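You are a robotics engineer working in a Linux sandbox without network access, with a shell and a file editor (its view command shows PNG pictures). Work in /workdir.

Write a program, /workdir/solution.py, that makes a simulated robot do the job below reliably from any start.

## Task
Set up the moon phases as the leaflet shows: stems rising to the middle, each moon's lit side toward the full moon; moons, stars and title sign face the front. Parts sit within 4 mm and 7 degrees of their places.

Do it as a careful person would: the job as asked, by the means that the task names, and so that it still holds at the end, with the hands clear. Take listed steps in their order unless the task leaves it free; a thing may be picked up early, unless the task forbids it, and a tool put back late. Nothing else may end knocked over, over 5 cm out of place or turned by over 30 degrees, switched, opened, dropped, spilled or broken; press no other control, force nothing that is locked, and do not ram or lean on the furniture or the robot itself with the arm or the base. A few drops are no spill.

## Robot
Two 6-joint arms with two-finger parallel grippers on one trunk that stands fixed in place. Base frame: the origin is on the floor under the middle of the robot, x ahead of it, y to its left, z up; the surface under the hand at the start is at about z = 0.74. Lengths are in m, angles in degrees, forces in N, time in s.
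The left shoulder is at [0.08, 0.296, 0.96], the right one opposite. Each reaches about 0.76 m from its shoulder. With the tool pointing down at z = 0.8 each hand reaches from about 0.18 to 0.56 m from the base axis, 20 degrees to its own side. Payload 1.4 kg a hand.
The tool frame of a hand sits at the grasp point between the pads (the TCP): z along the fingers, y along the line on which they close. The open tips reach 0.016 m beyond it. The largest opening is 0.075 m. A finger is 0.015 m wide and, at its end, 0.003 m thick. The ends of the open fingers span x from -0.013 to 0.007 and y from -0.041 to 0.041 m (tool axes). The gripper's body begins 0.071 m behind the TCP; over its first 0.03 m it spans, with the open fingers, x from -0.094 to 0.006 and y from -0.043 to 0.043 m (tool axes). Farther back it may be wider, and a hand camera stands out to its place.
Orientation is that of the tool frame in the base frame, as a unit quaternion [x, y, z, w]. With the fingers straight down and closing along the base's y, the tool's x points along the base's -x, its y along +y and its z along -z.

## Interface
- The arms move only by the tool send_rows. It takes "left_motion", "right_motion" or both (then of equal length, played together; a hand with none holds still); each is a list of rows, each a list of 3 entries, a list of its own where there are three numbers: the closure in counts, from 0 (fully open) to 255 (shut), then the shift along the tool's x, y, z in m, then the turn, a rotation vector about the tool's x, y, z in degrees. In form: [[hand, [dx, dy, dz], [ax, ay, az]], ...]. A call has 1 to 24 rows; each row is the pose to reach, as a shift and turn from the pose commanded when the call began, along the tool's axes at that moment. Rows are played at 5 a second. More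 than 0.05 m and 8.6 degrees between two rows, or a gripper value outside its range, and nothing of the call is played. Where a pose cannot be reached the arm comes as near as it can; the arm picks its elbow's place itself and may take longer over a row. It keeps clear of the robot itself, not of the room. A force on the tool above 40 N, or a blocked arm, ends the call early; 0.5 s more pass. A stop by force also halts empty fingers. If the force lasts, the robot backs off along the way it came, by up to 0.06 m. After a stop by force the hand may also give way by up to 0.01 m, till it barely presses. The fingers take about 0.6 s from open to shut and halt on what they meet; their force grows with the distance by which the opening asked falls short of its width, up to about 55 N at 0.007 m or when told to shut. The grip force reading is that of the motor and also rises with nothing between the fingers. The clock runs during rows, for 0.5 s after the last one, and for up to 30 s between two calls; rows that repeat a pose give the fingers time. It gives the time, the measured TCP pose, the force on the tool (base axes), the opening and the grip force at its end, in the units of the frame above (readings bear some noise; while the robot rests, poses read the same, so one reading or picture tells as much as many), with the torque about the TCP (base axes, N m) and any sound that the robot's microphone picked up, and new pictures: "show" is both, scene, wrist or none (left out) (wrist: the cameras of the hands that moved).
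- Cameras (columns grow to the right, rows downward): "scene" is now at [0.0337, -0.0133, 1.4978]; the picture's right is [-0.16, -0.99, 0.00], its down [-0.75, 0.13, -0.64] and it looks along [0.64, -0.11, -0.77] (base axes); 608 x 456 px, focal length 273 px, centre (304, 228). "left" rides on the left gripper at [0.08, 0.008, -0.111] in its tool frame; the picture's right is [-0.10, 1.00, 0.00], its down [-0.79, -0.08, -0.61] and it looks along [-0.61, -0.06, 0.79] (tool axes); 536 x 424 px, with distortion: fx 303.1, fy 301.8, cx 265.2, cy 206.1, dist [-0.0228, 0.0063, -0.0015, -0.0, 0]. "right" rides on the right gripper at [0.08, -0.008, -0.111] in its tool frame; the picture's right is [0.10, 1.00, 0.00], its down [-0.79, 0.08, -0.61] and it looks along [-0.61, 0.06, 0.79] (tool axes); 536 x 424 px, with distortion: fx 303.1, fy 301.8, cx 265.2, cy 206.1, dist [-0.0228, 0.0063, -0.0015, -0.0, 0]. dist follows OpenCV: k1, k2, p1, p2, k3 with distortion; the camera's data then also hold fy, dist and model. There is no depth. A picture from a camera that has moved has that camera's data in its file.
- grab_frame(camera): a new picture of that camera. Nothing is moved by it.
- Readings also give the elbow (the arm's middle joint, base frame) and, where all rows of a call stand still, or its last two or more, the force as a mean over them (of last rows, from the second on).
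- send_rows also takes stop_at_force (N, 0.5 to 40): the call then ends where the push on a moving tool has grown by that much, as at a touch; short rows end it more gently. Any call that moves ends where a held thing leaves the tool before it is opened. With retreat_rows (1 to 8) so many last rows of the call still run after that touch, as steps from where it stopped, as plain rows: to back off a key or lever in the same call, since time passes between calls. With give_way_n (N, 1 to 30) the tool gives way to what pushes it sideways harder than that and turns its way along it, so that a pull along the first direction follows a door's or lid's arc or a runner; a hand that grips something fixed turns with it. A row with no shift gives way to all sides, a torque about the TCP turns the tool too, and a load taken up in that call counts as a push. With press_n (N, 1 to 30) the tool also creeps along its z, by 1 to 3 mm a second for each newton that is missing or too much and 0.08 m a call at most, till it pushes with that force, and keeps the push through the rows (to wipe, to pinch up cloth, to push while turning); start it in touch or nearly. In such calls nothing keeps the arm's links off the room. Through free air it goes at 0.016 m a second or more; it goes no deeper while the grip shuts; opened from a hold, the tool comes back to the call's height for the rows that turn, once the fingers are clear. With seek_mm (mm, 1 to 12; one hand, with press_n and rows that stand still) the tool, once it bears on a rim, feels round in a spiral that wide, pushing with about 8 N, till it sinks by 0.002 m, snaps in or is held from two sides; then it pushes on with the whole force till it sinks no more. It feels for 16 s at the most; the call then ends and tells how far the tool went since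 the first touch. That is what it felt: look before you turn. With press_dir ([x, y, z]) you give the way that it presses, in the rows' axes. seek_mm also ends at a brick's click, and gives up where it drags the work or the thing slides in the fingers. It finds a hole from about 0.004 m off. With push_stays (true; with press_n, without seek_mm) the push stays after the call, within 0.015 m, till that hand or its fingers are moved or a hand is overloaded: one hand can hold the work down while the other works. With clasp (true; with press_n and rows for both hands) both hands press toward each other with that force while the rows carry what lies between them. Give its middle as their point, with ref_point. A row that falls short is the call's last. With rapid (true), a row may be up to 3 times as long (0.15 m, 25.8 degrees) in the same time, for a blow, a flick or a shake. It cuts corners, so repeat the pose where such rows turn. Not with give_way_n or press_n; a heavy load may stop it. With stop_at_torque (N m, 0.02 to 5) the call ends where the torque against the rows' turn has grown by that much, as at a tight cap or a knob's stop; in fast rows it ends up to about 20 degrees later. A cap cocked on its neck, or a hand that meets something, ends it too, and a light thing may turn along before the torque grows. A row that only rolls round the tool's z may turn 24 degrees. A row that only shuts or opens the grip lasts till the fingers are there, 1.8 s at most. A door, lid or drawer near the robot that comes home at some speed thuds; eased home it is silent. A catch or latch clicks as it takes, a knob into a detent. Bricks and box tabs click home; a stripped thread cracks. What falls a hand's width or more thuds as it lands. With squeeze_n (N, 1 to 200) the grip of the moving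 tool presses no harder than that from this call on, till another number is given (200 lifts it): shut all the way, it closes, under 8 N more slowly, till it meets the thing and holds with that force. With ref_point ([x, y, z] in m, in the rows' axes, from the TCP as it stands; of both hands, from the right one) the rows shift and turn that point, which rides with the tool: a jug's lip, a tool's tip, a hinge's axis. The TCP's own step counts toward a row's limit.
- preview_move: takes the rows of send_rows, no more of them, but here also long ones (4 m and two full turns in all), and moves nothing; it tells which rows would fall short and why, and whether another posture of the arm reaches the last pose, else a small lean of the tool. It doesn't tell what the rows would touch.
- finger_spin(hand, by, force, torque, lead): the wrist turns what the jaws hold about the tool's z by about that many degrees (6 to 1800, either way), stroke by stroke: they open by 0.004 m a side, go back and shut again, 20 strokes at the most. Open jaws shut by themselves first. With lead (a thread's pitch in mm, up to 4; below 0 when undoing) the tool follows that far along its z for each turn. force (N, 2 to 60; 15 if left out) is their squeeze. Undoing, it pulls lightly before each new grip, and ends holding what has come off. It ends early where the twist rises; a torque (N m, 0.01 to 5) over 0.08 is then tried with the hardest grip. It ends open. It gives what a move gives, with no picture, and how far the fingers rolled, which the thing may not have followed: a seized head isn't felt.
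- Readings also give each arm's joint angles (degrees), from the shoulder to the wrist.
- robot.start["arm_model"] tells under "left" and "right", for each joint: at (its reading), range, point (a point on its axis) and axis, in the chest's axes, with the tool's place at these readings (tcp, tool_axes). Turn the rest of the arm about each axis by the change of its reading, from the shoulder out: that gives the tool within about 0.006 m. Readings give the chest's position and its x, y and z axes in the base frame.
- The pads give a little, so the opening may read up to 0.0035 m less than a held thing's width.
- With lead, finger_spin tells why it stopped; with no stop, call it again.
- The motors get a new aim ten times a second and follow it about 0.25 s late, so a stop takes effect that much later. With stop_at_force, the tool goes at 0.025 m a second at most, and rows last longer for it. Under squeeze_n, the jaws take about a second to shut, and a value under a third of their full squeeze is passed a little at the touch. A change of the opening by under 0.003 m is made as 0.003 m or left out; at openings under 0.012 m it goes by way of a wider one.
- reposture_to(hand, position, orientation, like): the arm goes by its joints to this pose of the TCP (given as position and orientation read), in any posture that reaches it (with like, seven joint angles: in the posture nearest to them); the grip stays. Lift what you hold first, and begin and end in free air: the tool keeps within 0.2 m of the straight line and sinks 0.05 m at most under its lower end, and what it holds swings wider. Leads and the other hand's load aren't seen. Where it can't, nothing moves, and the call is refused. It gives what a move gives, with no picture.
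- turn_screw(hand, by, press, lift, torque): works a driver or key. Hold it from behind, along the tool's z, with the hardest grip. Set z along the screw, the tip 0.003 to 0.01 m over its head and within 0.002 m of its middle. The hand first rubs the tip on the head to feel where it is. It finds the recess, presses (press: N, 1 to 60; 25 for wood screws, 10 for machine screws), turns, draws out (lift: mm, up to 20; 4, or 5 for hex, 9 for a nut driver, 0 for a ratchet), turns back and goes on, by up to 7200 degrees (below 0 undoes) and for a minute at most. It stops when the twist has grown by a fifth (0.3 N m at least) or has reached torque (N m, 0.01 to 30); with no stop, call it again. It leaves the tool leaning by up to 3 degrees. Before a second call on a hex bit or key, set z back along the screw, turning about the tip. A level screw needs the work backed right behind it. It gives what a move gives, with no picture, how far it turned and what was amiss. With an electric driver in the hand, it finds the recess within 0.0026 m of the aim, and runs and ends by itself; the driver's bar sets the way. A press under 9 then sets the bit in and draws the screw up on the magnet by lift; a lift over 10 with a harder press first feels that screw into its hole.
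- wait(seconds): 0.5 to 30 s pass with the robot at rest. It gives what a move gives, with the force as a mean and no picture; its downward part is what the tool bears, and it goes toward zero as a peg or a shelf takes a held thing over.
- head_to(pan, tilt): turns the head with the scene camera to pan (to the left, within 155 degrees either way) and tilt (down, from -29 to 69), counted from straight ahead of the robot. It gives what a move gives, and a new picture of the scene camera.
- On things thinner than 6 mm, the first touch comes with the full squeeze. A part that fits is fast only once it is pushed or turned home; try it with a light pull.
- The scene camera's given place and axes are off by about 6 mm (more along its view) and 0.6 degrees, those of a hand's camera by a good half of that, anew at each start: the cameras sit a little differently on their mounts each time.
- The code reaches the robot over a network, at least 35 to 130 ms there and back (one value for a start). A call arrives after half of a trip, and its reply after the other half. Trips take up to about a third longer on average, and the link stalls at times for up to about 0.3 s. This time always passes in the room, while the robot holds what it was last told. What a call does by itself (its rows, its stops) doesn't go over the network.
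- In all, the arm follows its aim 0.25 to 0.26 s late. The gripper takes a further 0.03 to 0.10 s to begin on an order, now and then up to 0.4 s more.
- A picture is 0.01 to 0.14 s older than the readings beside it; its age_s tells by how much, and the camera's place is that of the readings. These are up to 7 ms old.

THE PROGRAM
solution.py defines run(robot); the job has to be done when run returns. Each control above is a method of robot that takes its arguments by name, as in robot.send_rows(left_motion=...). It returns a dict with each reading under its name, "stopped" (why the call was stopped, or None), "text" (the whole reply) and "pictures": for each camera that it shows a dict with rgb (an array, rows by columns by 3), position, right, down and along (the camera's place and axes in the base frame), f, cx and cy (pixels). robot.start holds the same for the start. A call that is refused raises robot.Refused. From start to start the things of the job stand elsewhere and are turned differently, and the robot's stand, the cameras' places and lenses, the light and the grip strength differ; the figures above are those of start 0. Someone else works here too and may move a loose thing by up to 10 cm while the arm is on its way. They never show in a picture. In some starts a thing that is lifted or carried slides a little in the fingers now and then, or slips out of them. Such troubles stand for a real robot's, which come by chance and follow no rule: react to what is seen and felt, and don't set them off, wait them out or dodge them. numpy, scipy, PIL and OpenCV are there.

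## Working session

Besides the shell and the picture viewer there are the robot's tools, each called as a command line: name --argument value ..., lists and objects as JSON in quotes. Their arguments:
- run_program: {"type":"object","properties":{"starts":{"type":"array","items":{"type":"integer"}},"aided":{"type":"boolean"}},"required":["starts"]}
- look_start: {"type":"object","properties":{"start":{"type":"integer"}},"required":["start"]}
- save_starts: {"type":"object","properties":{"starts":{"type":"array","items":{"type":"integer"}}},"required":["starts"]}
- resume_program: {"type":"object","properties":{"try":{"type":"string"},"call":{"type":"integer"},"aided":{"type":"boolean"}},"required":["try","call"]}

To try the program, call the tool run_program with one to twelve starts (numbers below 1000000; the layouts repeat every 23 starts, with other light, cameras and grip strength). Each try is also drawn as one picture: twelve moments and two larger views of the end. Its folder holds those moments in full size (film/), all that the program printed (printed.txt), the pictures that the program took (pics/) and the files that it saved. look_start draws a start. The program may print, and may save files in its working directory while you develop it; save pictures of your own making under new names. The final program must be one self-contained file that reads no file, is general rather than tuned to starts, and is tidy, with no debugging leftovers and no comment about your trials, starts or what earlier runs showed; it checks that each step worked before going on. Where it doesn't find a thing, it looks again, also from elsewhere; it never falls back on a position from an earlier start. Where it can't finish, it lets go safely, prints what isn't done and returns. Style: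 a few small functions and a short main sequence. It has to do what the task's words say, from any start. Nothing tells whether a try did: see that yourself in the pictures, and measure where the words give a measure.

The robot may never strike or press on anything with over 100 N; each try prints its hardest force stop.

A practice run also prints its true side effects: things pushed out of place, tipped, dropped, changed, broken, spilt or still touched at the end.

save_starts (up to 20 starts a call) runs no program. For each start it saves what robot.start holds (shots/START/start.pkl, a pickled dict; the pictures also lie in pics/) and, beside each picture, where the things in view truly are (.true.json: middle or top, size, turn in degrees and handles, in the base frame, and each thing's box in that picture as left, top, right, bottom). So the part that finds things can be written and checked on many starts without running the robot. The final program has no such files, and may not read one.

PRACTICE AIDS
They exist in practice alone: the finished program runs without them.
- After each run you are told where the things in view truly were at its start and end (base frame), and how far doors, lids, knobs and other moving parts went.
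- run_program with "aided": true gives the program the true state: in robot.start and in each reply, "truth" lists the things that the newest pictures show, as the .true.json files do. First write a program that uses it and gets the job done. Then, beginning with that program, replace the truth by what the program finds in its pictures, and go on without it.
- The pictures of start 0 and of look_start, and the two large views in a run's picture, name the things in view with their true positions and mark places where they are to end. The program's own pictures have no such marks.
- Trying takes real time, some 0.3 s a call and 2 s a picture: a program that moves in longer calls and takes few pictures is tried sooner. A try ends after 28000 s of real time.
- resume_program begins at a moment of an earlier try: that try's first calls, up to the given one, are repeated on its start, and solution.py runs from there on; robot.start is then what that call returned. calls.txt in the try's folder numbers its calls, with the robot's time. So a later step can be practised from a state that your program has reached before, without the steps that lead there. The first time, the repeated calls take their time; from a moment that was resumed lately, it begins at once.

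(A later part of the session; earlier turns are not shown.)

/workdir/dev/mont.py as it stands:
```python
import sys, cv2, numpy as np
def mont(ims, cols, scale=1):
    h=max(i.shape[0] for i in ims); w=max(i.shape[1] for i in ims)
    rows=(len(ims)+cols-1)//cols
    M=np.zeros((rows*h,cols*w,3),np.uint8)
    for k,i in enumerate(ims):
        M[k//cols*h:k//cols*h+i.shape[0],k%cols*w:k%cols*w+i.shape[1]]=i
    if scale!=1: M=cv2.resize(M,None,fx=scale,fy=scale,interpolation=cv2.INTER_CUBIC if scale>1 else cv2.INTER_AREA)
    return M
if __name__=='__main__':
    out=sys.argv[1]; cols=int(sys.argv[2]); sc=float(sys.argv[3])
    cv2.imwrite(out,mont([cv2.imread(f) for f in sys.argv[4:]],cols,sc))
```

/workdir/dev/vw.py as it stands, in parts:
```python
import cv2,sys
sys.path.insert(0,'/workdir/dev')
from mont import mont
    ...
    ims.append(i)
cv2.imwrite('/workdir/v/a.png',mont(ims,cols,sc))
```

run_program --starts '[1,2,4,10]' --aided true

```text
start 1: the program ran to its end; ended at 103 s after 56 calls; force stops 0; side effects: none; picture: runs/006_start1/film.png
truly, at the start (base frame, m): slate stand middle [0.524, 0.004, 0.753], turned -106.0 degrees; shortest stem middle [0.377, -0.344, 0.769], turned 106.0 degrees; crescent moon middle [0.504, 0.308, 0.783], turned -81.0 degrees; short stem middle [0.424, -0.273, 0.78], turned 106.0 degrees; half moon middle [0.614, 0.382, 0.783], turned 99.0 degrees; tall stem middle [0.517, -0.361, 0.791], turned 106.0 degrees; gibbous moon middle [0.434, 0.368, 0.783], turned -81.0 degrees; tallest stem middle [0.502, -0.308, 0.802], turned 106.0 degrees; full moon middle [0.552, 0.387, 0.783], turned -81.0 degrees; tall stem middle [0.455, -0.379, 0.791], turned 106.0 degrees; gibbous moon middle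 [0.565, 0.308, 0.783], turned 99.0 degrees; short stem middle [0.486, -0.255, 0.78], turned 106.0 degrees; half moon middle [0.447, 0.289, 0.783], turned 99.0 degrees; shortest stem middle [0.361, -0.292, 0.769], turned 106.0 degrees; crescent moon middle [0.491, 0.387, 0.783], turned -81.0 degrees; star pin middle [0.392, -0.397, 0.772], turned -74.0 degrees
truly, at the end (base frame, m): slate stand middle [0.524, 0.004, 0.753], turned -106.0 degrees; shortest stem middle [0.377, -0.344, 0.769], turned 106.0 degrees; crescent moon middle [0.504, 0.308, 0.783], turned -81.0 degrees; short stem middle [0.424, -0.273, 0.78], turned 106.0 degrees; half moon middle [0.614, 0.382, 0.783], turned 99.0 degrees; tall stem middle [0.517, -0.361, 0.791], turned 106.0 degrees; gibbous moon middle [0.434, 0.368, 0.783], turned -81.0 degrees; tallest stem middle [0.502, -0.308, 0.802], turned 106.0 degrees; full moon middle [0.552, 0.387, 0.783], turned -81.0 degrees; tall stem middle [0.455, -0.379, 0.791], turned 106.0 degrees; gibbous moon middle [0.565, 0.308, 0.783], turned 99.0 degrees; short stem middle [0.486, -0.255, 0.78], turned 106.0 degrees; half moon middle [0.447, 0.289, 0.783], turned 99.0 degrees; shortest stem middle [0.361, -0.292, 0.769], turned 106.0 degrees; crescent moon middle [0.491, 0.387, 0.783], turned -81.0 degrees; star pin middle [0.392, -0.397, 0.772], turned -74.0 degrees

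start 2: the program ran to its end; ended at 130 s after 67 calls; force stops 0; side effects: none; picture: runs/006_start2/film.png
truly, at the start (base frame, m): slate stand middle [0.472, -0.044, 0.753], turned -90.0 degrees; shortest stem middle [0.377, -0.386, 0.769], turned 95.0 degrees; crescent moon middle [0.409, 0.252, 0.783], turned -98.0 degrees; short stem middle [0.436, -0.326, 0.78], turned 95.0 degrees; half moon middle [0.535, 0.29, 0.783], turned 82.0 degrees; tall stem middle [0.511, -0.429, 0.791], turned 95.0 degrees; gibbous moon middle [0.359, 0.329, 0.783], turned -98.0 degrees; tallest stem middle [0.506, -0.374, 0.802], turned 95.0 degrees; full moon middle [0.478, 0.313, 0.783], turned -98.0 degrees; tall stem middle [0.446, -0.435, 0.791], turned 95.0 degrees; gibbous moon middle [0.467, 0.234, 0.783], turned 82.0 degrees; short stem middle [0.501, -0.32, 0.78], turned 95.0 degrees; half moon middle [0.348, 0.25, 0.783], turned 82.0 degrees; shortest stem middle [0.372, -0.332, 0.769], turned 95.0 degrees; crescent moon middle [0.42, 0.331, 0.783], turned -98.0 degrees; star pin middle [0.382, -0.441, 0.772], turned -85.0 degrees
truly, at the end (base frame, m): slate stand middle [0.263, -0.005, 0.753], turned -90.0 degrees; crescent moon middle [0.409, 0.252, 0.783], turned -98.0 degrees; half moon middle [0.535, 0.29, 0.783], turned 82.0 degrees; gibbous moon middle [0.359, 0.329, 0.783], turned -98.0 degrees; full moon middle [0.478, 0.313, 0.783], turned -98.0 degrees; gibbous moon middle [0.467, 0.234, 0.783], turned 82.0 degrees; half moon middle [0.348, 0.25, 0.783], turned 82.0 degrees; crescent moon middle [0.42, 0.331, 0.783], turned -98.0 degrees; title sign middle [0.35, -0.09, 0.76], turned -66.0 degrees; slotted block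 middle [0.35, -0.09, 0.747], turned -66.0 degrees; moon rack middle [0.443, 0.282, 0.752], turned -98.0 degrees; glazing grid middle [0.56, 0.55, 0.746], turned -180.0 degrees; cap nut middle [0.415, 0.71, 0.749], turned 90.0 degrees; leaflet middle [0.722, -0.069, 0.873], turned -81.0 degrees
]
left_ft_force: [1.2, 0.5, 0.0]
left_mean force: [0.73, 0.3, 0.03]
left_moment: [0.01, 0.01, 0.0]
left_finger_gap: 0.0746
left_finger_force: 0.1
left_joint angles: [-18.9, 7.4, 0.0, 102.2, 70.3, 90.0, -19.2]
left_elbow: [0.1109, 0.3171, 1.222]
right_position: [0.473, -0.0433, 0.7652]
right_orientation: [-0.706, 0.708, 0.0, 0.002]
right_ft_force: [-0.2, -0.8, 1.2]
right_mean force: [0.05, -0.45, 1.22]
right_moment: [-0.05, 0.47, -0.02]
right_finger_gap: 0.064
right_finger_force: 60.2
right_joint angles: [36.1, 67.2, 0.0, 49.5, 62.9, 89.9, -53.9]
right_elbow: [0.273, -0.145, 1.062]
chest position: [0.0001, 0.0, 0.9603]
chest axes: [[1.0, 0.0, 0.0], [0.0, 1.0, 0.0], [0.0, 0.0, 1.0]]
head pan, tilt: [-6.9, 59.3]
right t 117.5 cmd [ 0.472 -0.044  0.82 ] err mm [-14.9  -3.9 -48.9] rot [-0.73  4.62  0.08] F [-3.6, -3.0, -16.0] gap 0.064 None
clock: 117.5
left_position: [0.3046, 0.3989, 0.956]
left_orientation: [0.003, 1.0, 0.0, 0.0]
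left_ft_force: [0.4, -0.2, 0.5]
left_mean force: [0.83, 0.24, -0.04]
left_moment: [0.03, 0.0, 0.02]
left_finger_gap: 0.0746
left_finger_force: 0.1
left_joint angles: [-18.9, 7.4, 0.0, 102.2, 70.4, 90.0, -19.2]
left_elbow: [0.1109, 0.3171, 1.222]
right_position: [0.4571, -0.0479, 0.7711]
right_orientation: [0.707, -0.706, -0.024, 0.033]
right_ft_force: [-3.6, -3.0, -16.0]
right_mean force: [-4.87, -4.09, -15.26]
right_moment: [-0.12, 0.05, 0.0]
right_finger_gap: 0.064
right_finger_force: 59.4
right_joint angles: [36.0, 68.2, 0.0, 46.4, 69.5, 87.9, -54.2]
right_elbow: [0.275, -0.1441, 1.058]
right joints allow a turn about the tool's z of: [40.0, -60.0]
chest position: [0.0003, 0.0, 0.9603]
chest axes: [[1.0, 0.0, -0.0003], [0.0, 1.0, 0.0], [0.0003, 0.0, 1.0]]
head pan, tilt: [-6.9, 59.3]
['right hand out of reach, approached as far as the arm can: row 4 (row 4: joint 4 at its end (1 is at the shoulder); short by 0.006 m and 0.0 degrees)']
right t 118.9 cmd [ 0.472 -0.044  0.9  ] err mm [ -5.7   3.7 -75.1] rot [-0.32  4.05  0.08] F [0.1, -0.5, -15.7] gap 0.064 None
right t 122.5 cmd [0.27 0.   0.9 ] err mm [-7.3  1.2  0.5] rot [-0.81 -0.16 -0.16] F [1.6, 3.0, -15.4] gap 0.064 None
right t 126.8 cmd [0.27  0.    0.765] err mm [-3.4 -6.2  9.5] rot [-0.08 -0.73 -0.32] F [-0.9, 1.0, -15.3] gap 0.064 None
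right t 128.4 cmd [0.27  0.    0.765] err mm [ 6.2 -2.2 32.7] rot [ 0.41 -3.32 -0.32] F [-1.1, 0.6, -2.5] gap 0.0749 None
right t 130.0 cmd [0.3 0.  0.9] err mm [-2.5 -2.6 36.2] rot [ 0.32 -3.4  -0.32] F [-1.2, -0.6, -1.8] gap 0.0749 None

start 4: the program ran to its end; ended at 107 s after 56 calls; force stops 0; side effects: none; picture: runs/006_start4/film.png
truly, at the start (base frame, m): slate stand middle [0.475, 0.069, 0.753], turned -88.0 degrees; crescent moon middle [0.465, 0.357, 0.783], turned 143.0 degrees; short stem middle [0.558, -0.195, 0.78], turned 85.0 degrees; half moon middle [0.587, 0.442, 0.783], turned 98.0 degrees; tall stem middle [0.614, -0.311, 0.791], turned 85.0 degrees; gibbous moon middle [0.406, 0.433, 0.783], turned -82.0 degrees; tallest stem middle [0.618, -0.256, 0.802], turned 85.0 degrees; full moon middle [0.525, 0.449, 0.783], turned -82.0 degrees; tall stem middle [0.549, -0.305, 0.791], turned 85.0 degrees; gibbous moon middle [0.536, 0.37, 0.783], turned 98.0 degrees; short stem middle [0.623, -0.201, 0.78], turned 85.0 degrees; half moon middle [0.417, 0.354, 0.783], turned 98.0 degrees; shortest stem middle [0.494, -0.19, 0.769], turned 85.0 degrees; crescent moon middle [0.449, 0.424, 0.783], turned -83.0 degrees; star pin middle [0.484, -0.299, 0.772], turned -95.0 degrees; star pin middle [0.554, -0.25, 0.772], turned -95.0 degrees
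truly, at the end (base frame, m): slate stand middle [0.475, 0.069, 0.753], turned -88.0 degrees; crescent moon middle [0.465, 0.357, 0.783], turned 143.0 degrees; short stem middle [0.558, -0.195, 0.78], turned 85.0 degrees; half moon middle [0.587, 0.442, 0.783], turned 98.0 degrees; tall stem middle [0.614, -0.311, 0.791], turned 85.0 degrees; gibbous moon middle [0.406, 0.433, 0.783], turned -82.0 degrees; tallest stem middle [0.618, -0.256, 0.802], turned 85.0 degrees; full moon middle [0.525, 0.449, 0.783], turned -82.0 degrees; tall stem middle [0.549, -0.305, 0.791], turned 85.0 degrees; gibbous moon middle [0.536, 0.37, 0.783], turned 98.0 degrees; short stem middle [0.623, -0.201, 0.78], turned 85.0 degrees; half moon middle [0.417, 0.354, 0.783], turned 98.0 degrees; shortest stem middle [0.494, -0.19, 0.769], turned 85.0 degrees; crescent moon middle [0.449, 0.424, 0.783], turned -83.0 degrees; star pin middle [0.484, -0.299, 0.772], turned -95.0 degrees; star pin middle [0.554, -0.25, 0.772], turned -95.0 degrees

start 10: the program ran to its end; ended at 112 s after 56 calls; force stops 0; side effects: none; picture: runs/006_start10/film.png
truly, at the start (base frame, m): slate stand middle [0.492, -0.054, 0.753], turned -95.0 degrees; shortest stem middle [0.39, -0.434, 0.769], turned 111.0 degrees; crescent moon middle [0.476, 0.25, 0.783], turned -75.0 degrees; short stem middle [0.431, -0.359, 0.78], turned 111.0 degrees; half moon middle [0.578, 0.334, 0.783], turned 105.0 degrees; tall stem middle [0.531, -0.438, 0.791], turned 111.0 degrees; gibbous moon middle [0.4, 0.303, 0.783], turned -75.0 degrees; tallest stem middle [0.511, -0.387, 0.802], turned 111.0 degrees; full moon middle [0.516, 0.333, 0.783], turned -75.0 degrees; tall stem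 middle [0.471, -0.462, 0.791], turned 111.0 degrees; gibbous moon middle [0.536, 0.256, 0.783], turned 105.0 degrees; short stem middle [0.491, -0.336, 0.78], turned 111.0 degrees; half moon middle [0.416, 0.245, 0.783], turned 100.0 degrees; shortest stem middle [0.37, -0.383, 0.769], turned 111.0 degrees; crescent moon middle [0.455, 0.328, 0.783], turned -75.0 degrees; star pin middle [0.41, -0.485, 0.772], turned -69.0 degrees
truly, at the end (base frame, m): slate stand middle [0.492, -0.054, 0.753], turned -95.0 degrees; shortest stem middle [0.39, -0.434, 0.769], turned 111.0 degrees; crescent moon middle [0.476, 0.25, 0.783], turned -75.0 degrees; short stem middle [0.431, -0.359, 0.78], turned 111.0 degrees; half moon middle [0.578, 0.334, 0.783], turned 105.0 degrees; tall stem middle [0.531, -0.438, 0.791], turned 111.0 degrees; gibbous moon middle [0.4, 0.303, 0.783], turned -75.0 degrees; tallest stem middle [0.511, -0.387, 0.802], turned 111.0 degrees; full moon middle [0.516, 0.333, 0.783], turned -75.0 degrees; tall stem middle [0.471, -0.462, 0.791], turned 111.0 degrees; gibbous moon middle [0.536, 0.256, 0.783], turned 105.0 degrees; short stem middle [0.491, -0.336, 0.78], turned 111.0 degrees; half moon middle [0.416, 0.245, 0.783], turned 100.0 degrees; shortest stem middle [0.37, -0.383, 0.769], turned 111.0 degrees; crescent moon middle [0.455, 0.328, 0.783], turned -75.0 degrees; star pin middle [0.41, -0.485, 0.772], turned -69.0 degrees
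```

```bash
cd /workdir; ls runs runs/006_start2; grep -v "^left\|^chest\|^head" runs/006_start2/printed.txt | head -30 | cut -c1-220; python3 - <<'E'
import pickle
seen={}
for s in (1,2,4,10):
    for tag,side,o in pickle.load(open(f'/workdir/runs/006_start{s}/log.pkl','rb')):
        for t in o.get('truth',[]):
            if not any(w in t['name'] for w in ('stem','crescent','half','gibb','full','star')) or 'rack' in t['name']:
                seen.setdefault((s,t['name']),{k:v for k,v in t.items() if k!='box'})
for k,v in seen.items(): print(k[0],v)
E
```

```text
runs:
002_start1
004_start1
005_start1
006_start1
006_start10
006_start2
006_start4

runs/006_start2:
calls.txt
film
film.png
log.pkl
pics
printed.txt
solution.py
right t 108.6 cmd [ 0.4 -0.1  0.9] err mm [-0.9  0.4  0.6] rot [ 0.3  -0.12 -0.33] F [-4.5, -2.6, -1.5] gap 0.0746 None
right t 110.6 cmd [ 0.472 -0.044  0.82 ] err mm [ 0.7 -0.5  1.8] rot [ 0.32 -0.16 -0.49] F [-1.9, -2.2, 0.4] gap 0.0746 None
right t 112.0 cmd [ 0.472 -0.044  0.762] err mm [1.3 0.3 4.1] rot [ 0.41 -0.41 -0.32] F [0.2, 0.1, 1.2] gap 0.0746 None
right t 113.8 cmd [ 0.472 -0.044  0.762] err mm [1.  0.7 3.2] rot [ 0.16 -0.16 -0.16] F [0.8, 0.5, 2.0] gap 0.064 None
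clock: 113.8
right_position: [0.473, -0.0433, 0.7652]
right_orientation: [-0.706, 0.708, 0.0, 0.002]
right_ft_force: [0.8, 0.5, 2.0]
right_mean force: [-0.27, -0.7, 1.36]
right_moment: [-0.12, 0.46, -0.01]
right_finger_gap: 0.064
right_finger_force: 60.4
right_joint angles: [36.1, 67.2, 0.0, 49.5, 62.9, 89.9, -53.9]
right_elbow: [0.273, -0.145, 1.062]
right joints allow a turn about the tool's z of: [180.0, -60.0]
clock: 115.5
right_position: [0.473, -0.0433, 0.7652]
right_orientation: [-0.706, 0.708, 0.0, 0.002]
right_ft_force: [-0.2, -0.8, 1.2]
right_mean force: [0.05, -0.45, 1.22]
right_moment: [-0.05, 0.47, -0.02]
right_finger_gap: 0.064
right_finger_force: 60.2
right_joint angles: [36.1, 67.2, 0.0, 49.5, 62.9, 89.9, -53.9]
right_elbow: [0.273, -0.145, 1.062]
right t 117.5 cmd [ 0.472 -0.044  0.82 ] err mm [-14.9  -3.9 -48.9] rot [-0.73  4.62  0.08] F [-3.6, -3.0, -16.0] gap 0.064 None
clock: 117.5
right_position: [0.4571, -0.0479, 0.7711]
right_orientation: [0.707, -0.706, -0.024, 0.033]
right_ft_force: [-3.6, -3.0, -16.0]
1 {'name': 'slate stand', 'centre': [0.524, 0.004, 0.753], 'size': [0.43, 0.064, 0.026], 'yaw': -106.0, 'tilt': 0, 'foot_top_z': [0.74, 0.766]}
2 {'name': 'slate stand', 'centre': [0.472, -0.044, 0.753], 'size': [0.43, 0.064, 0.026], 'yaw': -90.0, 'tilt': 0, 'foot_top_z': [0.74, 0.766]}
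2 {'name': 'title sign', 'centre': [0.35, -0.09, 0.76], 'size': [0.1, 0.004, 0.028], 'yaw': -66.0, 'tilt': 0, 'foot_top_z': [0.746, 0.774]}
4 {'name': 'slate stand', 'centre': [0.475, 0.069, 0.753], 'size': [0.43, 0.064, 0.026], 'yaw': -88.0, 'tilt': 0, 'foot_top_z': [0.74, 0.766]}
4 {'name': 'title sign', 'centre': [0.374, -0.109, 0.76], 'size': [0.1, 0.004, 0.028], 'yaw': -121.0, 'tilt': 0, 'foot_top_z': [0.746, 0.774]}
10 {'name': 'slate stand', 'centre': [0.492, -0.054, 0.753], 'size': [0.43, 0.064, 0.026], 'yaw': -95.0, 'tilt': 0, 'foot_top_z': [0.74, 0.766]}
10 {'name': 'title sign', 'centre': [0.354, -0.108, 0.76], 'size': [0.1, 0.004, 0.028], 'yaw': -100.0, 'tilt': 0, 'foot_top_z': [0.746, 0.774]}
```

View /workdir/runs/006_start2/film.png

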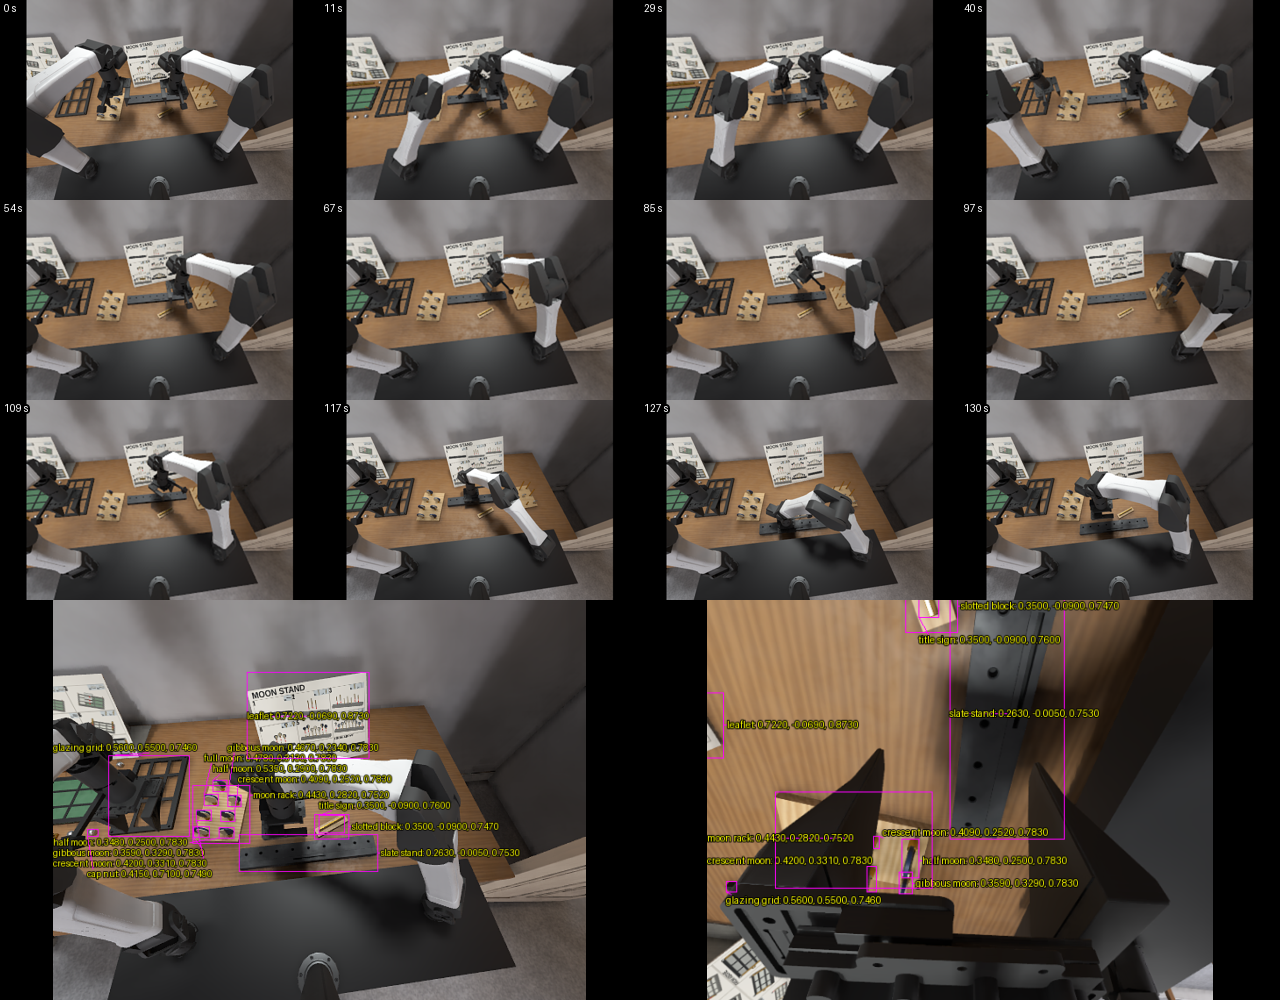

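```bash
cd /workdir; cat > dev/data.py <<'E'
import pickle, numpy as np, cv2
from scipy.spatial.transform import Rotation as Rot
def load(run): return pickle.load(open(f'/workdir/runs/{run}/log.pkl','rb'))
def pose(R,p):
    T=np.eye(4); T[:3,:3]=R; T[:3,3]=p; return T
def campose(pic): return pose(Rot.from_matrix(np.c_[pic['right'],pic['down'],pic['along']]).as_matrix(),pic['position'])
def toolpose(o,side): return pose(Rot.from_quat(o[side+'_orientation']).as_matrix(),o[side+'_position'])
def bright(rgb,g=0.55): return cv2.cvtColor((255*(rgb/255.)**g).astype(np.uint8),cv2.COLOR_RGB2BGR)
E
python3 - <<'E'
import sys; sys.path.insert(0,'/workdir/dev')
from data import *
from mont import mont
L=load('006_start1')
for side in ('left','right'):
    Ts=[np.linalg.inv(toolpose(o,s))@campose(o['pictures'][s]) for t,s,o in L if s==side]
    print(side,np.mean([T[:3,3] for T in Ts],0).round(5),np.std([T[:3,3] for T in Ts],0).round(5),Rot.from_matrix([T[:3,:3] for T in Ts]).mean().as_rotvec(degrees=True).round(3),np.mean([T[:3,:3] for T in Ts],0).round(4))
ims=[]
for t,s,o in L:
    if t=='gap' and s=='right':
        print(o[s+'_finger_gap']); i=cv2.resize(bright(o['pictures'][s]['rgb'][130:]),None,fx=1.8,fy=1.8,interpolation=cv2.INTER_CUBIC)
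        for x in range(0,536,50): cv2.putText(i,str(x),(int(x*1.8),10),0,0.35,(0,255,255)); cv2.line(i,(int(x*1.8),0),(int(x*1.8),15),(0,255,255))
        for y in range(150,424,50): cv2.putText(i,str(y),(0,int((y-130)*1.8)),0,0.35,(0,255,255)); cv2.line(i,(0,int((y-130)*1.8)),(25,int((y-130)*1.8)),(0,255,255))
        ims.append(i)
cv2.imwrite('/workdir/v/a.png',mont(ims,2))
E
```

```text
left [ 0.07979  0.00765 -0.11099] [0.00022 0.00037 0.00018] [-28.503 -31.324  91.727] [[-9.650e-02 -7.869e-01 -6.095e-01]
 [ 9.953e-01 -7.680e-02 -5.840e-02]
 [-8.000e-04 -6.123e-01  7.907e-01]]
right [ 0.08039 -0.00821 -0.1106 ] [0.00026 0.00017 0.00018] [-30.623 -27.716  81.036] [[ 9.860e-02 -7.865e-01 -6.096e-01]
 [ 9.951e-01  7.770e-02  6.060e-02]
 [-3.000e-04 -6.126e-01  7.904e-01]]
0.0751
0.05
0.0252
0.0
```

View /workdir/v/a.png

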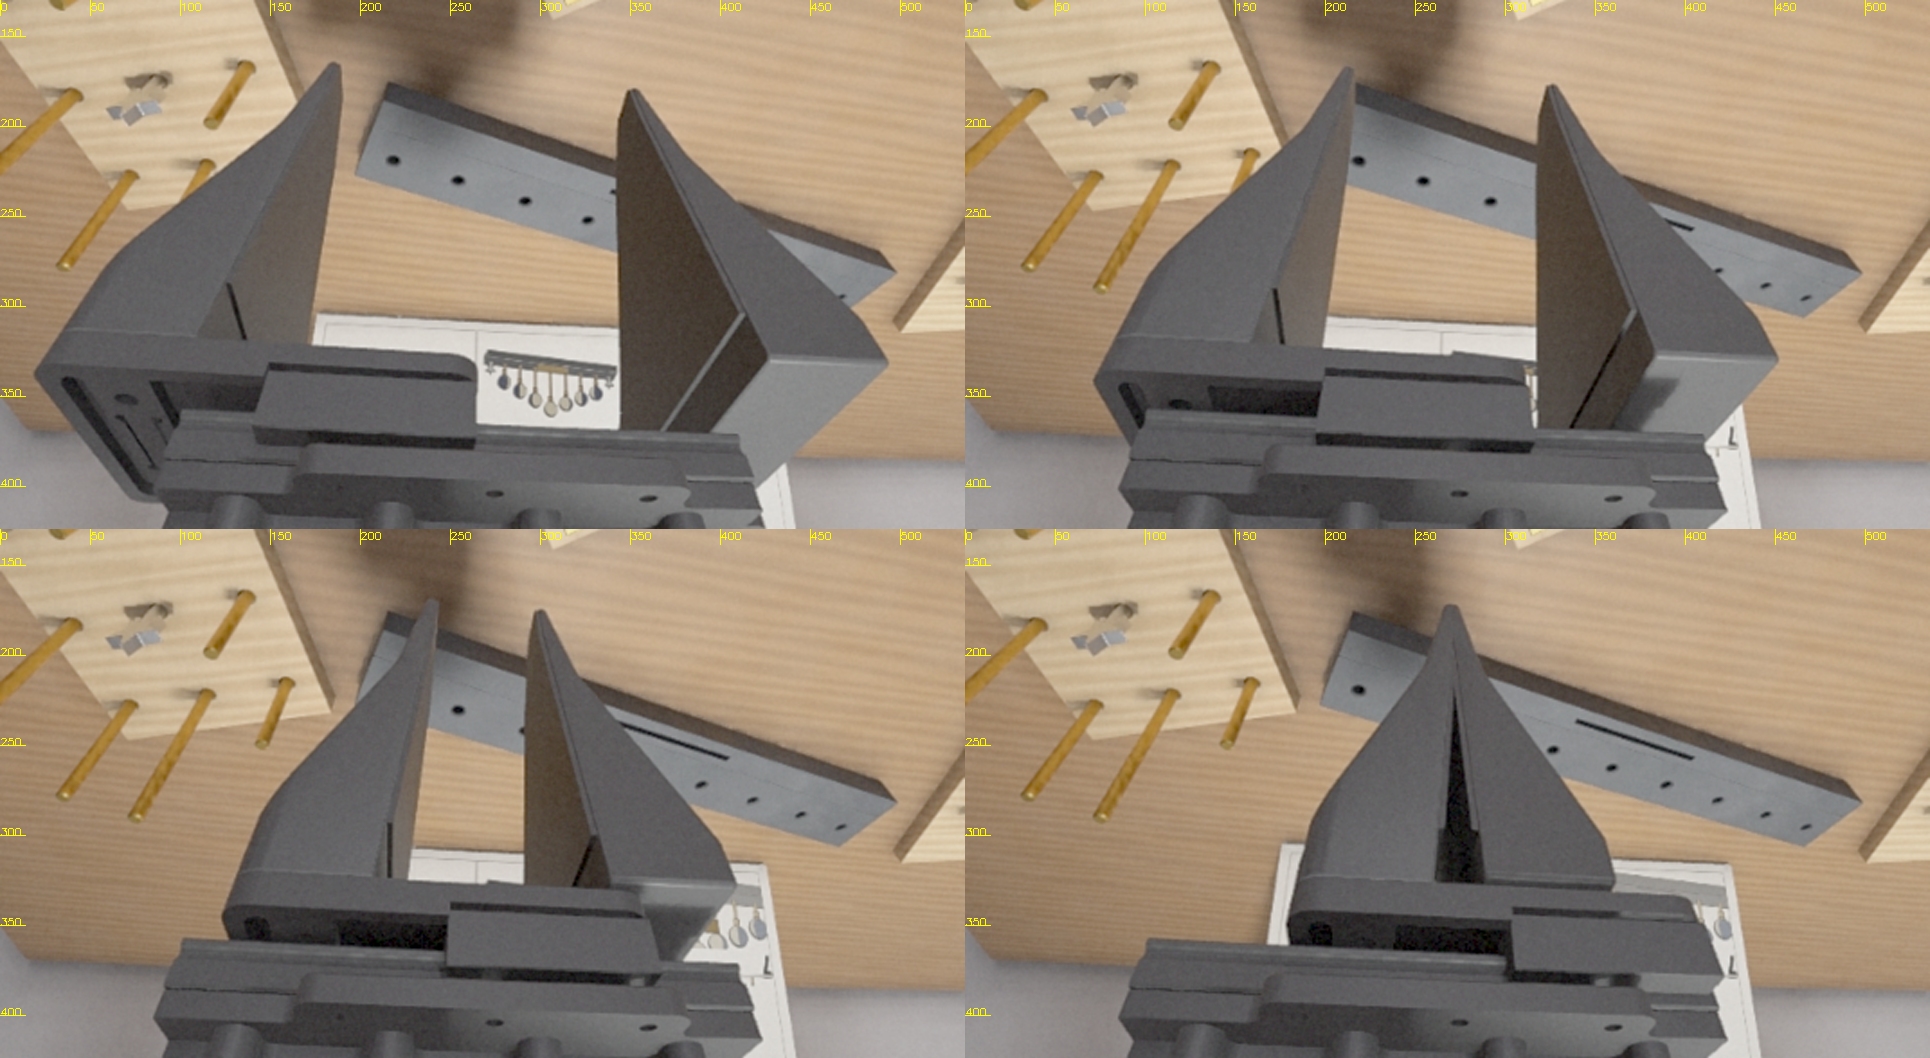

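```bash
cd /workdir; cat > dev/fing.py <<'E'
import sys; sys.path.insert(0,'/workdir/dev')
from data import *
from scipy.optimize import least_squares
from scipy.ndimage import map_coordinates
K=np.array([[303.1,0,265.2],[0,301.8,206.1],[0,0,1]]); D=np.array([-0.0228,0.0063,-0.0015,0,0])
def nominal(sg):
    R=Rot.from_matrix(np.array([[-0.0975*sg,-0.7867,-0.6095],[0.9952,-0.0773*sg,-0.0595*sg],[0,-0.6124,0.7905]])).as_matrix()
    return pose(R,[0.080,0.008*sg,-0.111])
def proj(T,X):
    Xc=(X-T[:3,3])@T[:3,:3]
    return cv2.projectPoints(Xc.reshape(-1,3),np.zeros(3),np.zeros(3),K,D)[0][:,0]
def tri(obs,s):
    T=nominal(-1)
    f=lambda X:np.concatenate([proj(T,X[None]+[0,s*g/2,0])[0]-uv for g,uv in obs])
    r=least_squares(f,[0,0,0.]); return (r.x*1000).round(1),np.abs(r.fun).max().round(1)
if __name__=='__main__':
    def P(a,b): return [(0.075,np.array([a[0]/1.8,a[1]/1.8+130])),(0.025,np.array([b[0]/1.8,(b[1]-529)/1.8+130]))]
    for n,a,b,s in [('A tip',(335,63),(433,599),-1),('A tip far',(342,98),(437,635),-1),('A knee',(272,150),(388,680),-1),('A shoulder',(112,260),(262,800),-1),('A base outer',(35,373),(222,915),-1),('A groove near',(229,284),(389,823),-1),
      ('B tip',(632,89),(541,610),1),('B tip far',(617,122),(527,645),1),('B knee',(685,158),(580,682),1),('B shoulder',(860,317),(718,842),1),('B base outer',(889,363),(736,886),1),('B base inner',(768,356),(611,881),1),('B groove near',(742,315),(596,838),1)]:
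        print(n,*tri(P(a,b),s))
E
python3 dev/fing.py
python3 - <<'E'
import sys; sys.path.insert(0,'/workdir/dev')
from data import *
from mont import mont
ims=[]
for n in ('021','023'):
    i=cv2.imread(f'/workdir/runs/005_start1/pics/{n}_left.png'); i=cv2.rotate(i,cv2.ROTATE_180)[100:330,120:380]
    ims.append(cv2.resize((255*(i/255.)**0.5).astype(np.uint8),None,fx=3,fy=3,interpolation=cv2.INTER_CUBIC))
cv2.imwrite('/workdir/v/a.png',mont(ims,2))
E
```

```text
A tip [ 6.7  0.2 10.6] 0.3
A tip far [-2.7  1.8  8.5] 0.1
A knee [  2.   -7.6 -18.8] 2.2
A shoulder [  2.1 -24.7 -52. ] 0.2
A base outer [  4.4 -23.4 -73.3] 0.5
A groove near [  6.2  -2.4 -58.1] 0.1
B tip [ 4.4  4.  13.8] 0.1
B tip far [-4.5  1.3  9.9] 0.3
B knee [  2.9  10.9 -13.6] 0.8
B shoulder [  6.4  26.7 -57.9] 0.9
B base outer [  7.   26.4 -66.4] 0.2
B base inner [  6.    7.2 -65.7] 1.0
B groove near [  5.2   6.4 -57.7] 0.5
```

View /workdir/v/a.png

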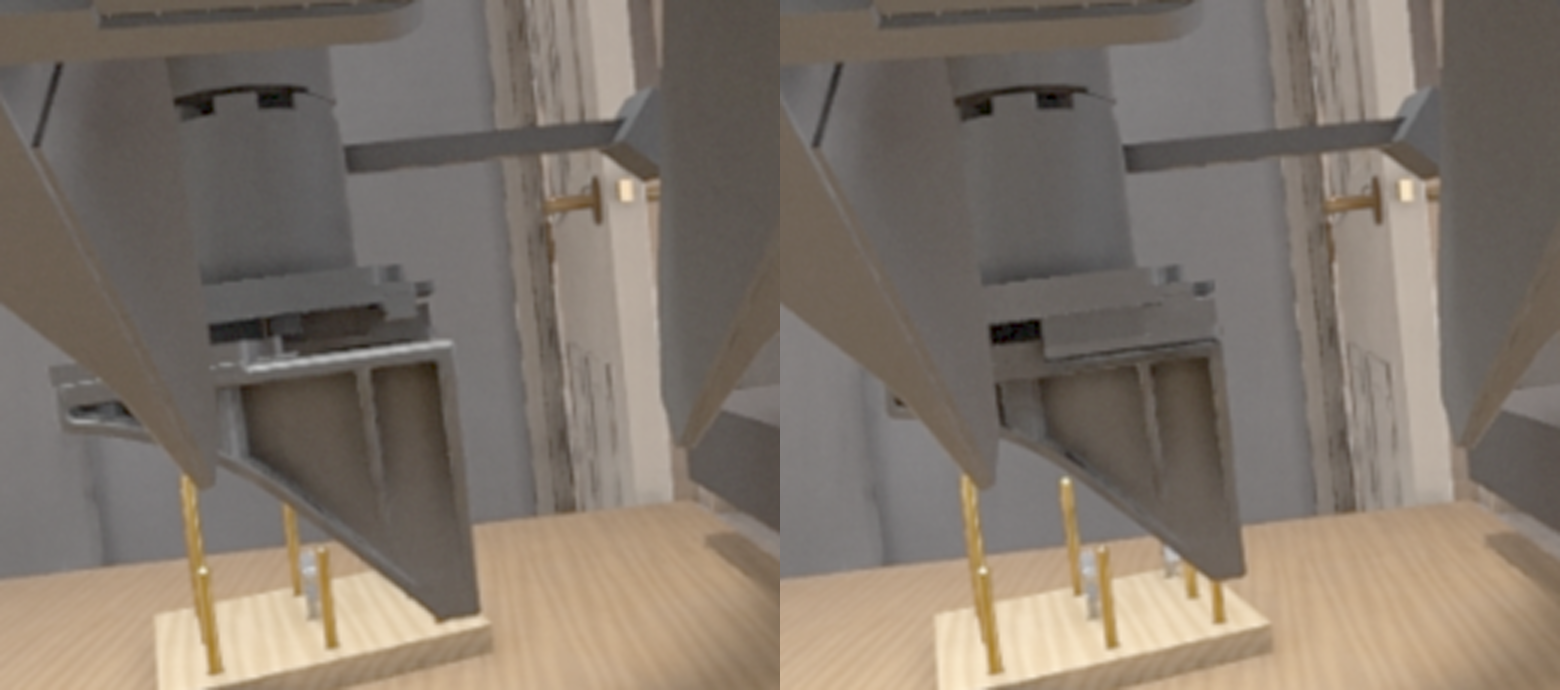

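```bash
cd /workdir; cat > dev/vis.py <<'E'
import numpy as np, cv2
from scipy.spatial.transform import Rotation as Rot
inv=np.linalg.inv
def pose(R=np.eye(3),p=(0,0,0)):
    T=np.eye(4); T[:3,:3]=R; T[:3,3]=p; return T
def rz(d): return Rot.from_euler('z',d,degrees=True).as_matrix()
def flat(x,y,z,yaw): return pose(rz(yaw),(x,y,z))
def put(T,X): return np.asarray(X)@T[:3,:3].T+T[:3,3]
def nudge(v): return pose(Rot.from_rotvec(v[3:]).as_matrix(),v[:3])
def gap6(A,B):
    D=inv(A)@B; return np.r_[D[:3,3],Rot.from_matrix(D[:3,:3]).as_rotvec()]
FINGER=np.array([(7,0,16),(-4,0,16),(-56,0,-40),(-94,0,-56),(-94,0,-71),(7,0,-71),(7,3,16),(-4,3,16),(7,9,-16),(7,25,-55),(7,25,-71),(-94,25,-71)])/1000
class Shot:
    def __init__(s,pic,cam,tool=None,gap=0):
        s.rgb=pic['rgb']; s.cam=cam; s.tool=tool; s.gap=gap
        s.f=np.array([pic['f'],pic.get('fy',pic['f'])]); s.c=np.array([pic['cx'],pic['cy']]); s.k=pic.get('dist',np.zeros(5))
        s.log=np.log(cv2.GaussianBlur(s.rgb.astype(np.float32),(0,0),0.7)+12)
        s.free=np.ones(s.rgb.shape[:2],np.uint8); s.free[[0,1,-2,-1]]=0; s.free[:,[0,1,-2,-1]]=0
    def mask(s,grow=4):
        m=np.zeros_like(s.free); m[310:]=1
        for sg in (1,-1):
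            for idx in ([0,1,2,5,6,7,8],[0,2,5,8,9,10]):
                uv=s.px(put(inv(s.cam)@s.tool,(FINGER[idx]+[0,s.gap/2,0])*[1,sg,1]))
                cv2.fillConvexPoly(m,cv2.convexHull(uv.round().astype(np.int32)),1)
        s.free&=1-cv2.dilate(m,np.ones((2*grow+1,)*2,np.uint8))
    def px(s,X):
        u=X[...,:2]/np.maximum(X[...,2:],0.01); r=np.minimum((u*u).sum(-1,keepdims=True),4)
        k=s.k; x,y=u[...,:1],u[...,1:]
        u=u*(1+k[0]*r+k[1]*r*r)+np.concatenate([2*k[2]*x*y+k[3]*(r+2*x*x),k[2]*(r+2*y*y)+2*k[3]*x*y],-1)
        return u*s.f+s.c
    def at(s,img,uv):
        uv=uv.astype(np.float32); sh=uv.shape[:-1]; uv=uv.reshape(sh[0],-1,2)
        return cv2.remap(img,uv,None,cv2.INTER_LINEAR).reshape(sh+img.shape[2:])
def line(a,b,step=0.003,trim=0.0015):
    a,b=np.array(a,float),np.array(b,float); L=np.linalg.norm(b-a); d=(b-a)/L
    t=np.linspace(trim,L-trim,max(2,int(L/step)))
    return np.c_[a+t[:,None]*d,np.tile(d,(len(t),1))]
def ring(c,r,n=12,u=(1,0,0),v=(0,1,0)):
    a=np.arange(n)[:,None]*2*np.pi/n; u,v=np.array(u),np.array(v)
    return np.c_[c+r*(np.cos(a)*u+np.sin(a)*v),-np.sin(a)*u+np.cos(a)*v]
def box(eye,size,step=0.004):
    l,w,h=size[0]/2,size[1]/2,size[2]; C=np.array([(-l,-w),(l,-w),(l,w),(-l,w)]); E=[]
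    seen=[eye[1]<-w,eye[0]>l,eye[1]>w,eye[0]<-l]
    for i in range(4):
        a,b=C[i],C[(i+1)%4]; E.append(line([*a,h],[*b,h],step))
        if seen[i]: E.append(line([*a,0],[*b,0],step))
        if seen[i] or seen[i-1]: E.append(line([*a,0],[*a,h],step))
    return np.vstack(E)
def normals(s,T,E):
    uv=s.px(put(T,E[:,:3])); t=s.px(put(T,E[:,:3]+1e-4*E[:,3:6]))-uv; t/=np.linalg.norm(t,axis=1)[:,None]+1e-12
    return uv,t,np.c_[-t[:,1],t[:,0]]
def measure(s,T,E,reach):
    uv,t,n=normals(s,T,E); o=np.arange(-reach-1.5,reach+1.6,0.5)
    pts=uv[:,None,None]+o[None,:,None,None]*n[:,None,None]+np.array([-1.5,0,1.5])[None,None,:,None]*t[:,None,None]
    prof=s.at(s.log,pts).mean(2); g=np.linalg.norm(prof[:,4:]-prof[:,:-4],axis=2)/2; o=o[2:-2]
    peak=(g[:,1:-1]>=g[:,:-2])&(g[:,1:-1]>g[:,2:])
    sc=peak*np.minimum(g[:,1:-1],0.25)*np.exp(-0.5*(o[1:-1]/reach)**2*2); i=sc.argmax(1)+1; k=np.arange(len(E))
    a,b,c=g[k,i-1],g[k,i],g[k,i+1]; d=o[i]+0.25*(a-c)/np.minimum(a-2*b+c,-1e-9)
    vis=s.at(s.free,uv[:,None])[:,0]>0
    w=vis*(sc.max(1)>0)*np.clip((b-0.025)/0.06,0,1)
    return uv+np.clip(d,-reach-1,reach+1)[:,None]*n,n,w,vis
def fit(s,model,T,sig,reaches=(6,4,3,2,2),T0=None):
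    T0=T if T0 is None else T0; W=np.diag(1/np.array(sig,float)**2)
    for reach in reaches:
        E=model(inv(T)[:3,3]); q,n,w,vis=measure(s,T,E,reach)
        for it in range(3):
            res=lambda M:((s.px(put(M,E[:,:3]))-q)*n).sum(1)
            r=res(T); J=np.stack([(res(T@nudge(e))-r)/1e-5 for e in np.eye(6)*1e-5],1)
            ww=w/(1+(r/(0.25*reach))**2)**2
            H=J.T@(J*ww[:,None])+W
            T=T@nudge(-np.linalg.solve(H,J.T@(ww*r)+W@gap6(T0,T)))
    good=(w*(np.abs(r)<1)).sum()
    return T,good/max(vis.sum(),1),int(vis.sum()),inv(H)
def sweep(s,model,T,reach=40,turns=(-6,-3,0,3,6),zooms=(0.95,1,1.05)):
    g=cv2.GaussianBlur(s.log,(0,0),1.0); gx,gy=cv2.Sobel(g,-1,1,0)/8,cv2.Sobel(g,-1,0,1)/8
    A=np.arange(8)*np.pi/8; G=np.stack([np.linalg.norm(gx*np.cos(a)+gy*np.sin(a),axis=2) for a in A])
    G=np.clip(G-np.roll(G,4,0)*0.7,0,0.07)/0.07-0.25; G=np.stack([cv2.dilate(x,np.ones((3,3))) for x in G])*s.free
    G=np.pad(G,((0,0),(2*reach,)*2,(2*reach,)*2)); best=(-1e9,)
    E=model(inv(T)[:3,3]); h,w=s.free.shape
    for a in turns:
        for z in zooms:
            M=pose(rz(a))@T; M[:3,3]/=z
            uv,t,n=normals(s,M,E); b=np.round(np.arctan2(n[:,1],n[:,0])/(np.pi/8)).astype(int)%8; uv=uv.round().astype(int)+reach
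            ok=(uv>=0).all(1)&(uv<[w+2*reach,h+2*reach]).all(1)
            S=sum(G[k,v:v+2*reach+1,u:u+2*reach+1] for k,(u,v) in zip(b[ok],uv[ok]))
            if ok.any() and S.max()>best[0]: best=(S.max(),M,np.array(np.unravel_index(S.argmax(),S.shape))[::-1]-reach,E[ok])
    _,M,d,E=best; M=M.copy(); M[:2,3]+=d/s.f*np.median(put(M,E[:,:3])[:,2])
    return M
def draw(s,T,E,im=None,z=2,col=(0,255,0)):
    if im is None:
        im=cv2.cvtColor((255*(s.rgb/255.)**0.6).astype(np.uint8),cv2.COLOR_RGB2BGR); im[s.free==0]//=2
        im=cv2.resize(im,None,fx=z,fy=z,interpolation=cv2.INTER_CUBIC)
    for u in s.px(put(T,E[:,:3])):
        if abs(u).max()<2000: cv2.circle(im,tuple(((u+0.5)*z*16-8).astype(int)),12,col,-1,cv2.LINE_AA,4)
    return im
E
cat > dev/t1.py <<'E'
import sys; sys.path.insert(0,'/workdir/dev')
from data import load,campose,toolpose
from vis import *
from mont import mont
L=load('006_start1'); ims=[]; tops=[]
S=flat(0.524,0.004,0.74,-106)
model=lambda eye:box(eye,(0.43,0.064,0.026))
for t,side,o in L:
    if t!='stand': continue
    p=o['pictures'][side]; s=Shot(p,campose(p),toolpose(o,side),o[side+'_finger_gap']); s.mask()
    T0=inv(s.cam)@S; T=sweep(s,model,T0); T,q,n,C=fit(s,model,T,[.02]*3+[.1]*3)
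    tool=S@inv(T)@inv(s.cam)@s.tool; d=gap6(s.tool,tool)
    print(side,round(q,2),n,(d[:3]*1000).round(1),np.degrees(d[3:]).round(1))
    im=draw(s,T,model(inv(T)[:3,3]),z=1); ims.append(draw(s,T0,model(inv(T)[:3,3]),im,1,(0,0,255)))
    X,Y=np.meshgrid(np.arange(-.225,.225,.00025),np.arange(.04,-.04,-.00025))
    if q>0.6: tops.append(s.at(cv2.cvtColor((255*(s.rgb/255.)**0.5).astype(np.uint8),cv2.COLOR_RGB2BGR),s.px(put(T,np.dstack([X,Y,X*0+.026])))))
cv2.imwrite('/workdir/v/a.png',mont(ims[::2],4,0.9)); cv2.imwrite('/workdir/v/b.png',mont(tops[::4][:4],1))
E
python3 dev/t1.py
```

```text
left 0.92 197 [ 1.2  2.8 -6.8] [-1.1 -0.4 -0.6]
left 0.98 243 [ 2.2  4.7 -7.9] [-0.7  0.4 -0.6]
left 0.97 268 [ 2.8  5.4 -9.4] [-0.6  0.4 -0.5]
left 1.0 72 [  4.2  -8.8 -17.4] [-1.3 -1.5 -0.4]
left 0.98 98 [ 2.5 -8.2 -7.7] [-1.5 -1.1 -0.4]
left 0.97 267 [  3.6   8.8 -10.5] [-0.4  1.  -0.8]
left 0.88 202 [  1.6 -16.6 -11.2] [-0.6  0.5 -0.5]
left 0.98 118 [ 3.6 -8.2 -8.1] [-0.8 -1.  -0.2]
left 0.97 184 [ 0.2  4.7 -5.5] [-0.6  0.4 -0.8]
left 0.93 107 [-0.9  1.2 -6.7] [-0.3  0.3 -0.7]
left 0.95 84 [  3.8  -7.4 -18.4] [-1.4 -1.6 -0.6]
left 0.94 140 [ 2.4  0.2 -5. ] [-1.   0.2 -0.4]
right 0.87 187 [-4.8 16.3  5.5] [-1.3  1.8 -2. ]
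right 0.97 187 [ 6.2 -4.2  1.5] [-1.5 -0.2 -1.4]
right 1.0 189 [-1.4 -3.1  2.2] [-1.5  3.  -1.9]
right 0.99 183 [ 1.9 -9.3  3.8] [-1.8  1.8 -1.6]
right 0.99 120 [-3.  18.6  8. ] [-0.6  2.1 -2.2]
right 0.97 258 [-1.5 -4.9  2.2] [-1.7  2.7 -1.6]
right 1.0 124 [ 4.1 -5.3  2.5] [-1.4  0.3 -1.6]
right 0.99 246 [ 2.1 -8.8  2.5] [-2.   2.5 -1.8]
right 0.99 234 [-3.3 -2.6  0.9] [-1.1  3.4 -1.9]
right 0.95 220 [-3.6 -2.   0.9] [-1.3  2.9 -1.6]
right 1.0 235 [-3.5 -4.   0.2] [-1.2  3.4 -1.6]
right 0.99 151 [ 5.6 -4.   2.9] [-0.3 -0.1 -2. ]
```

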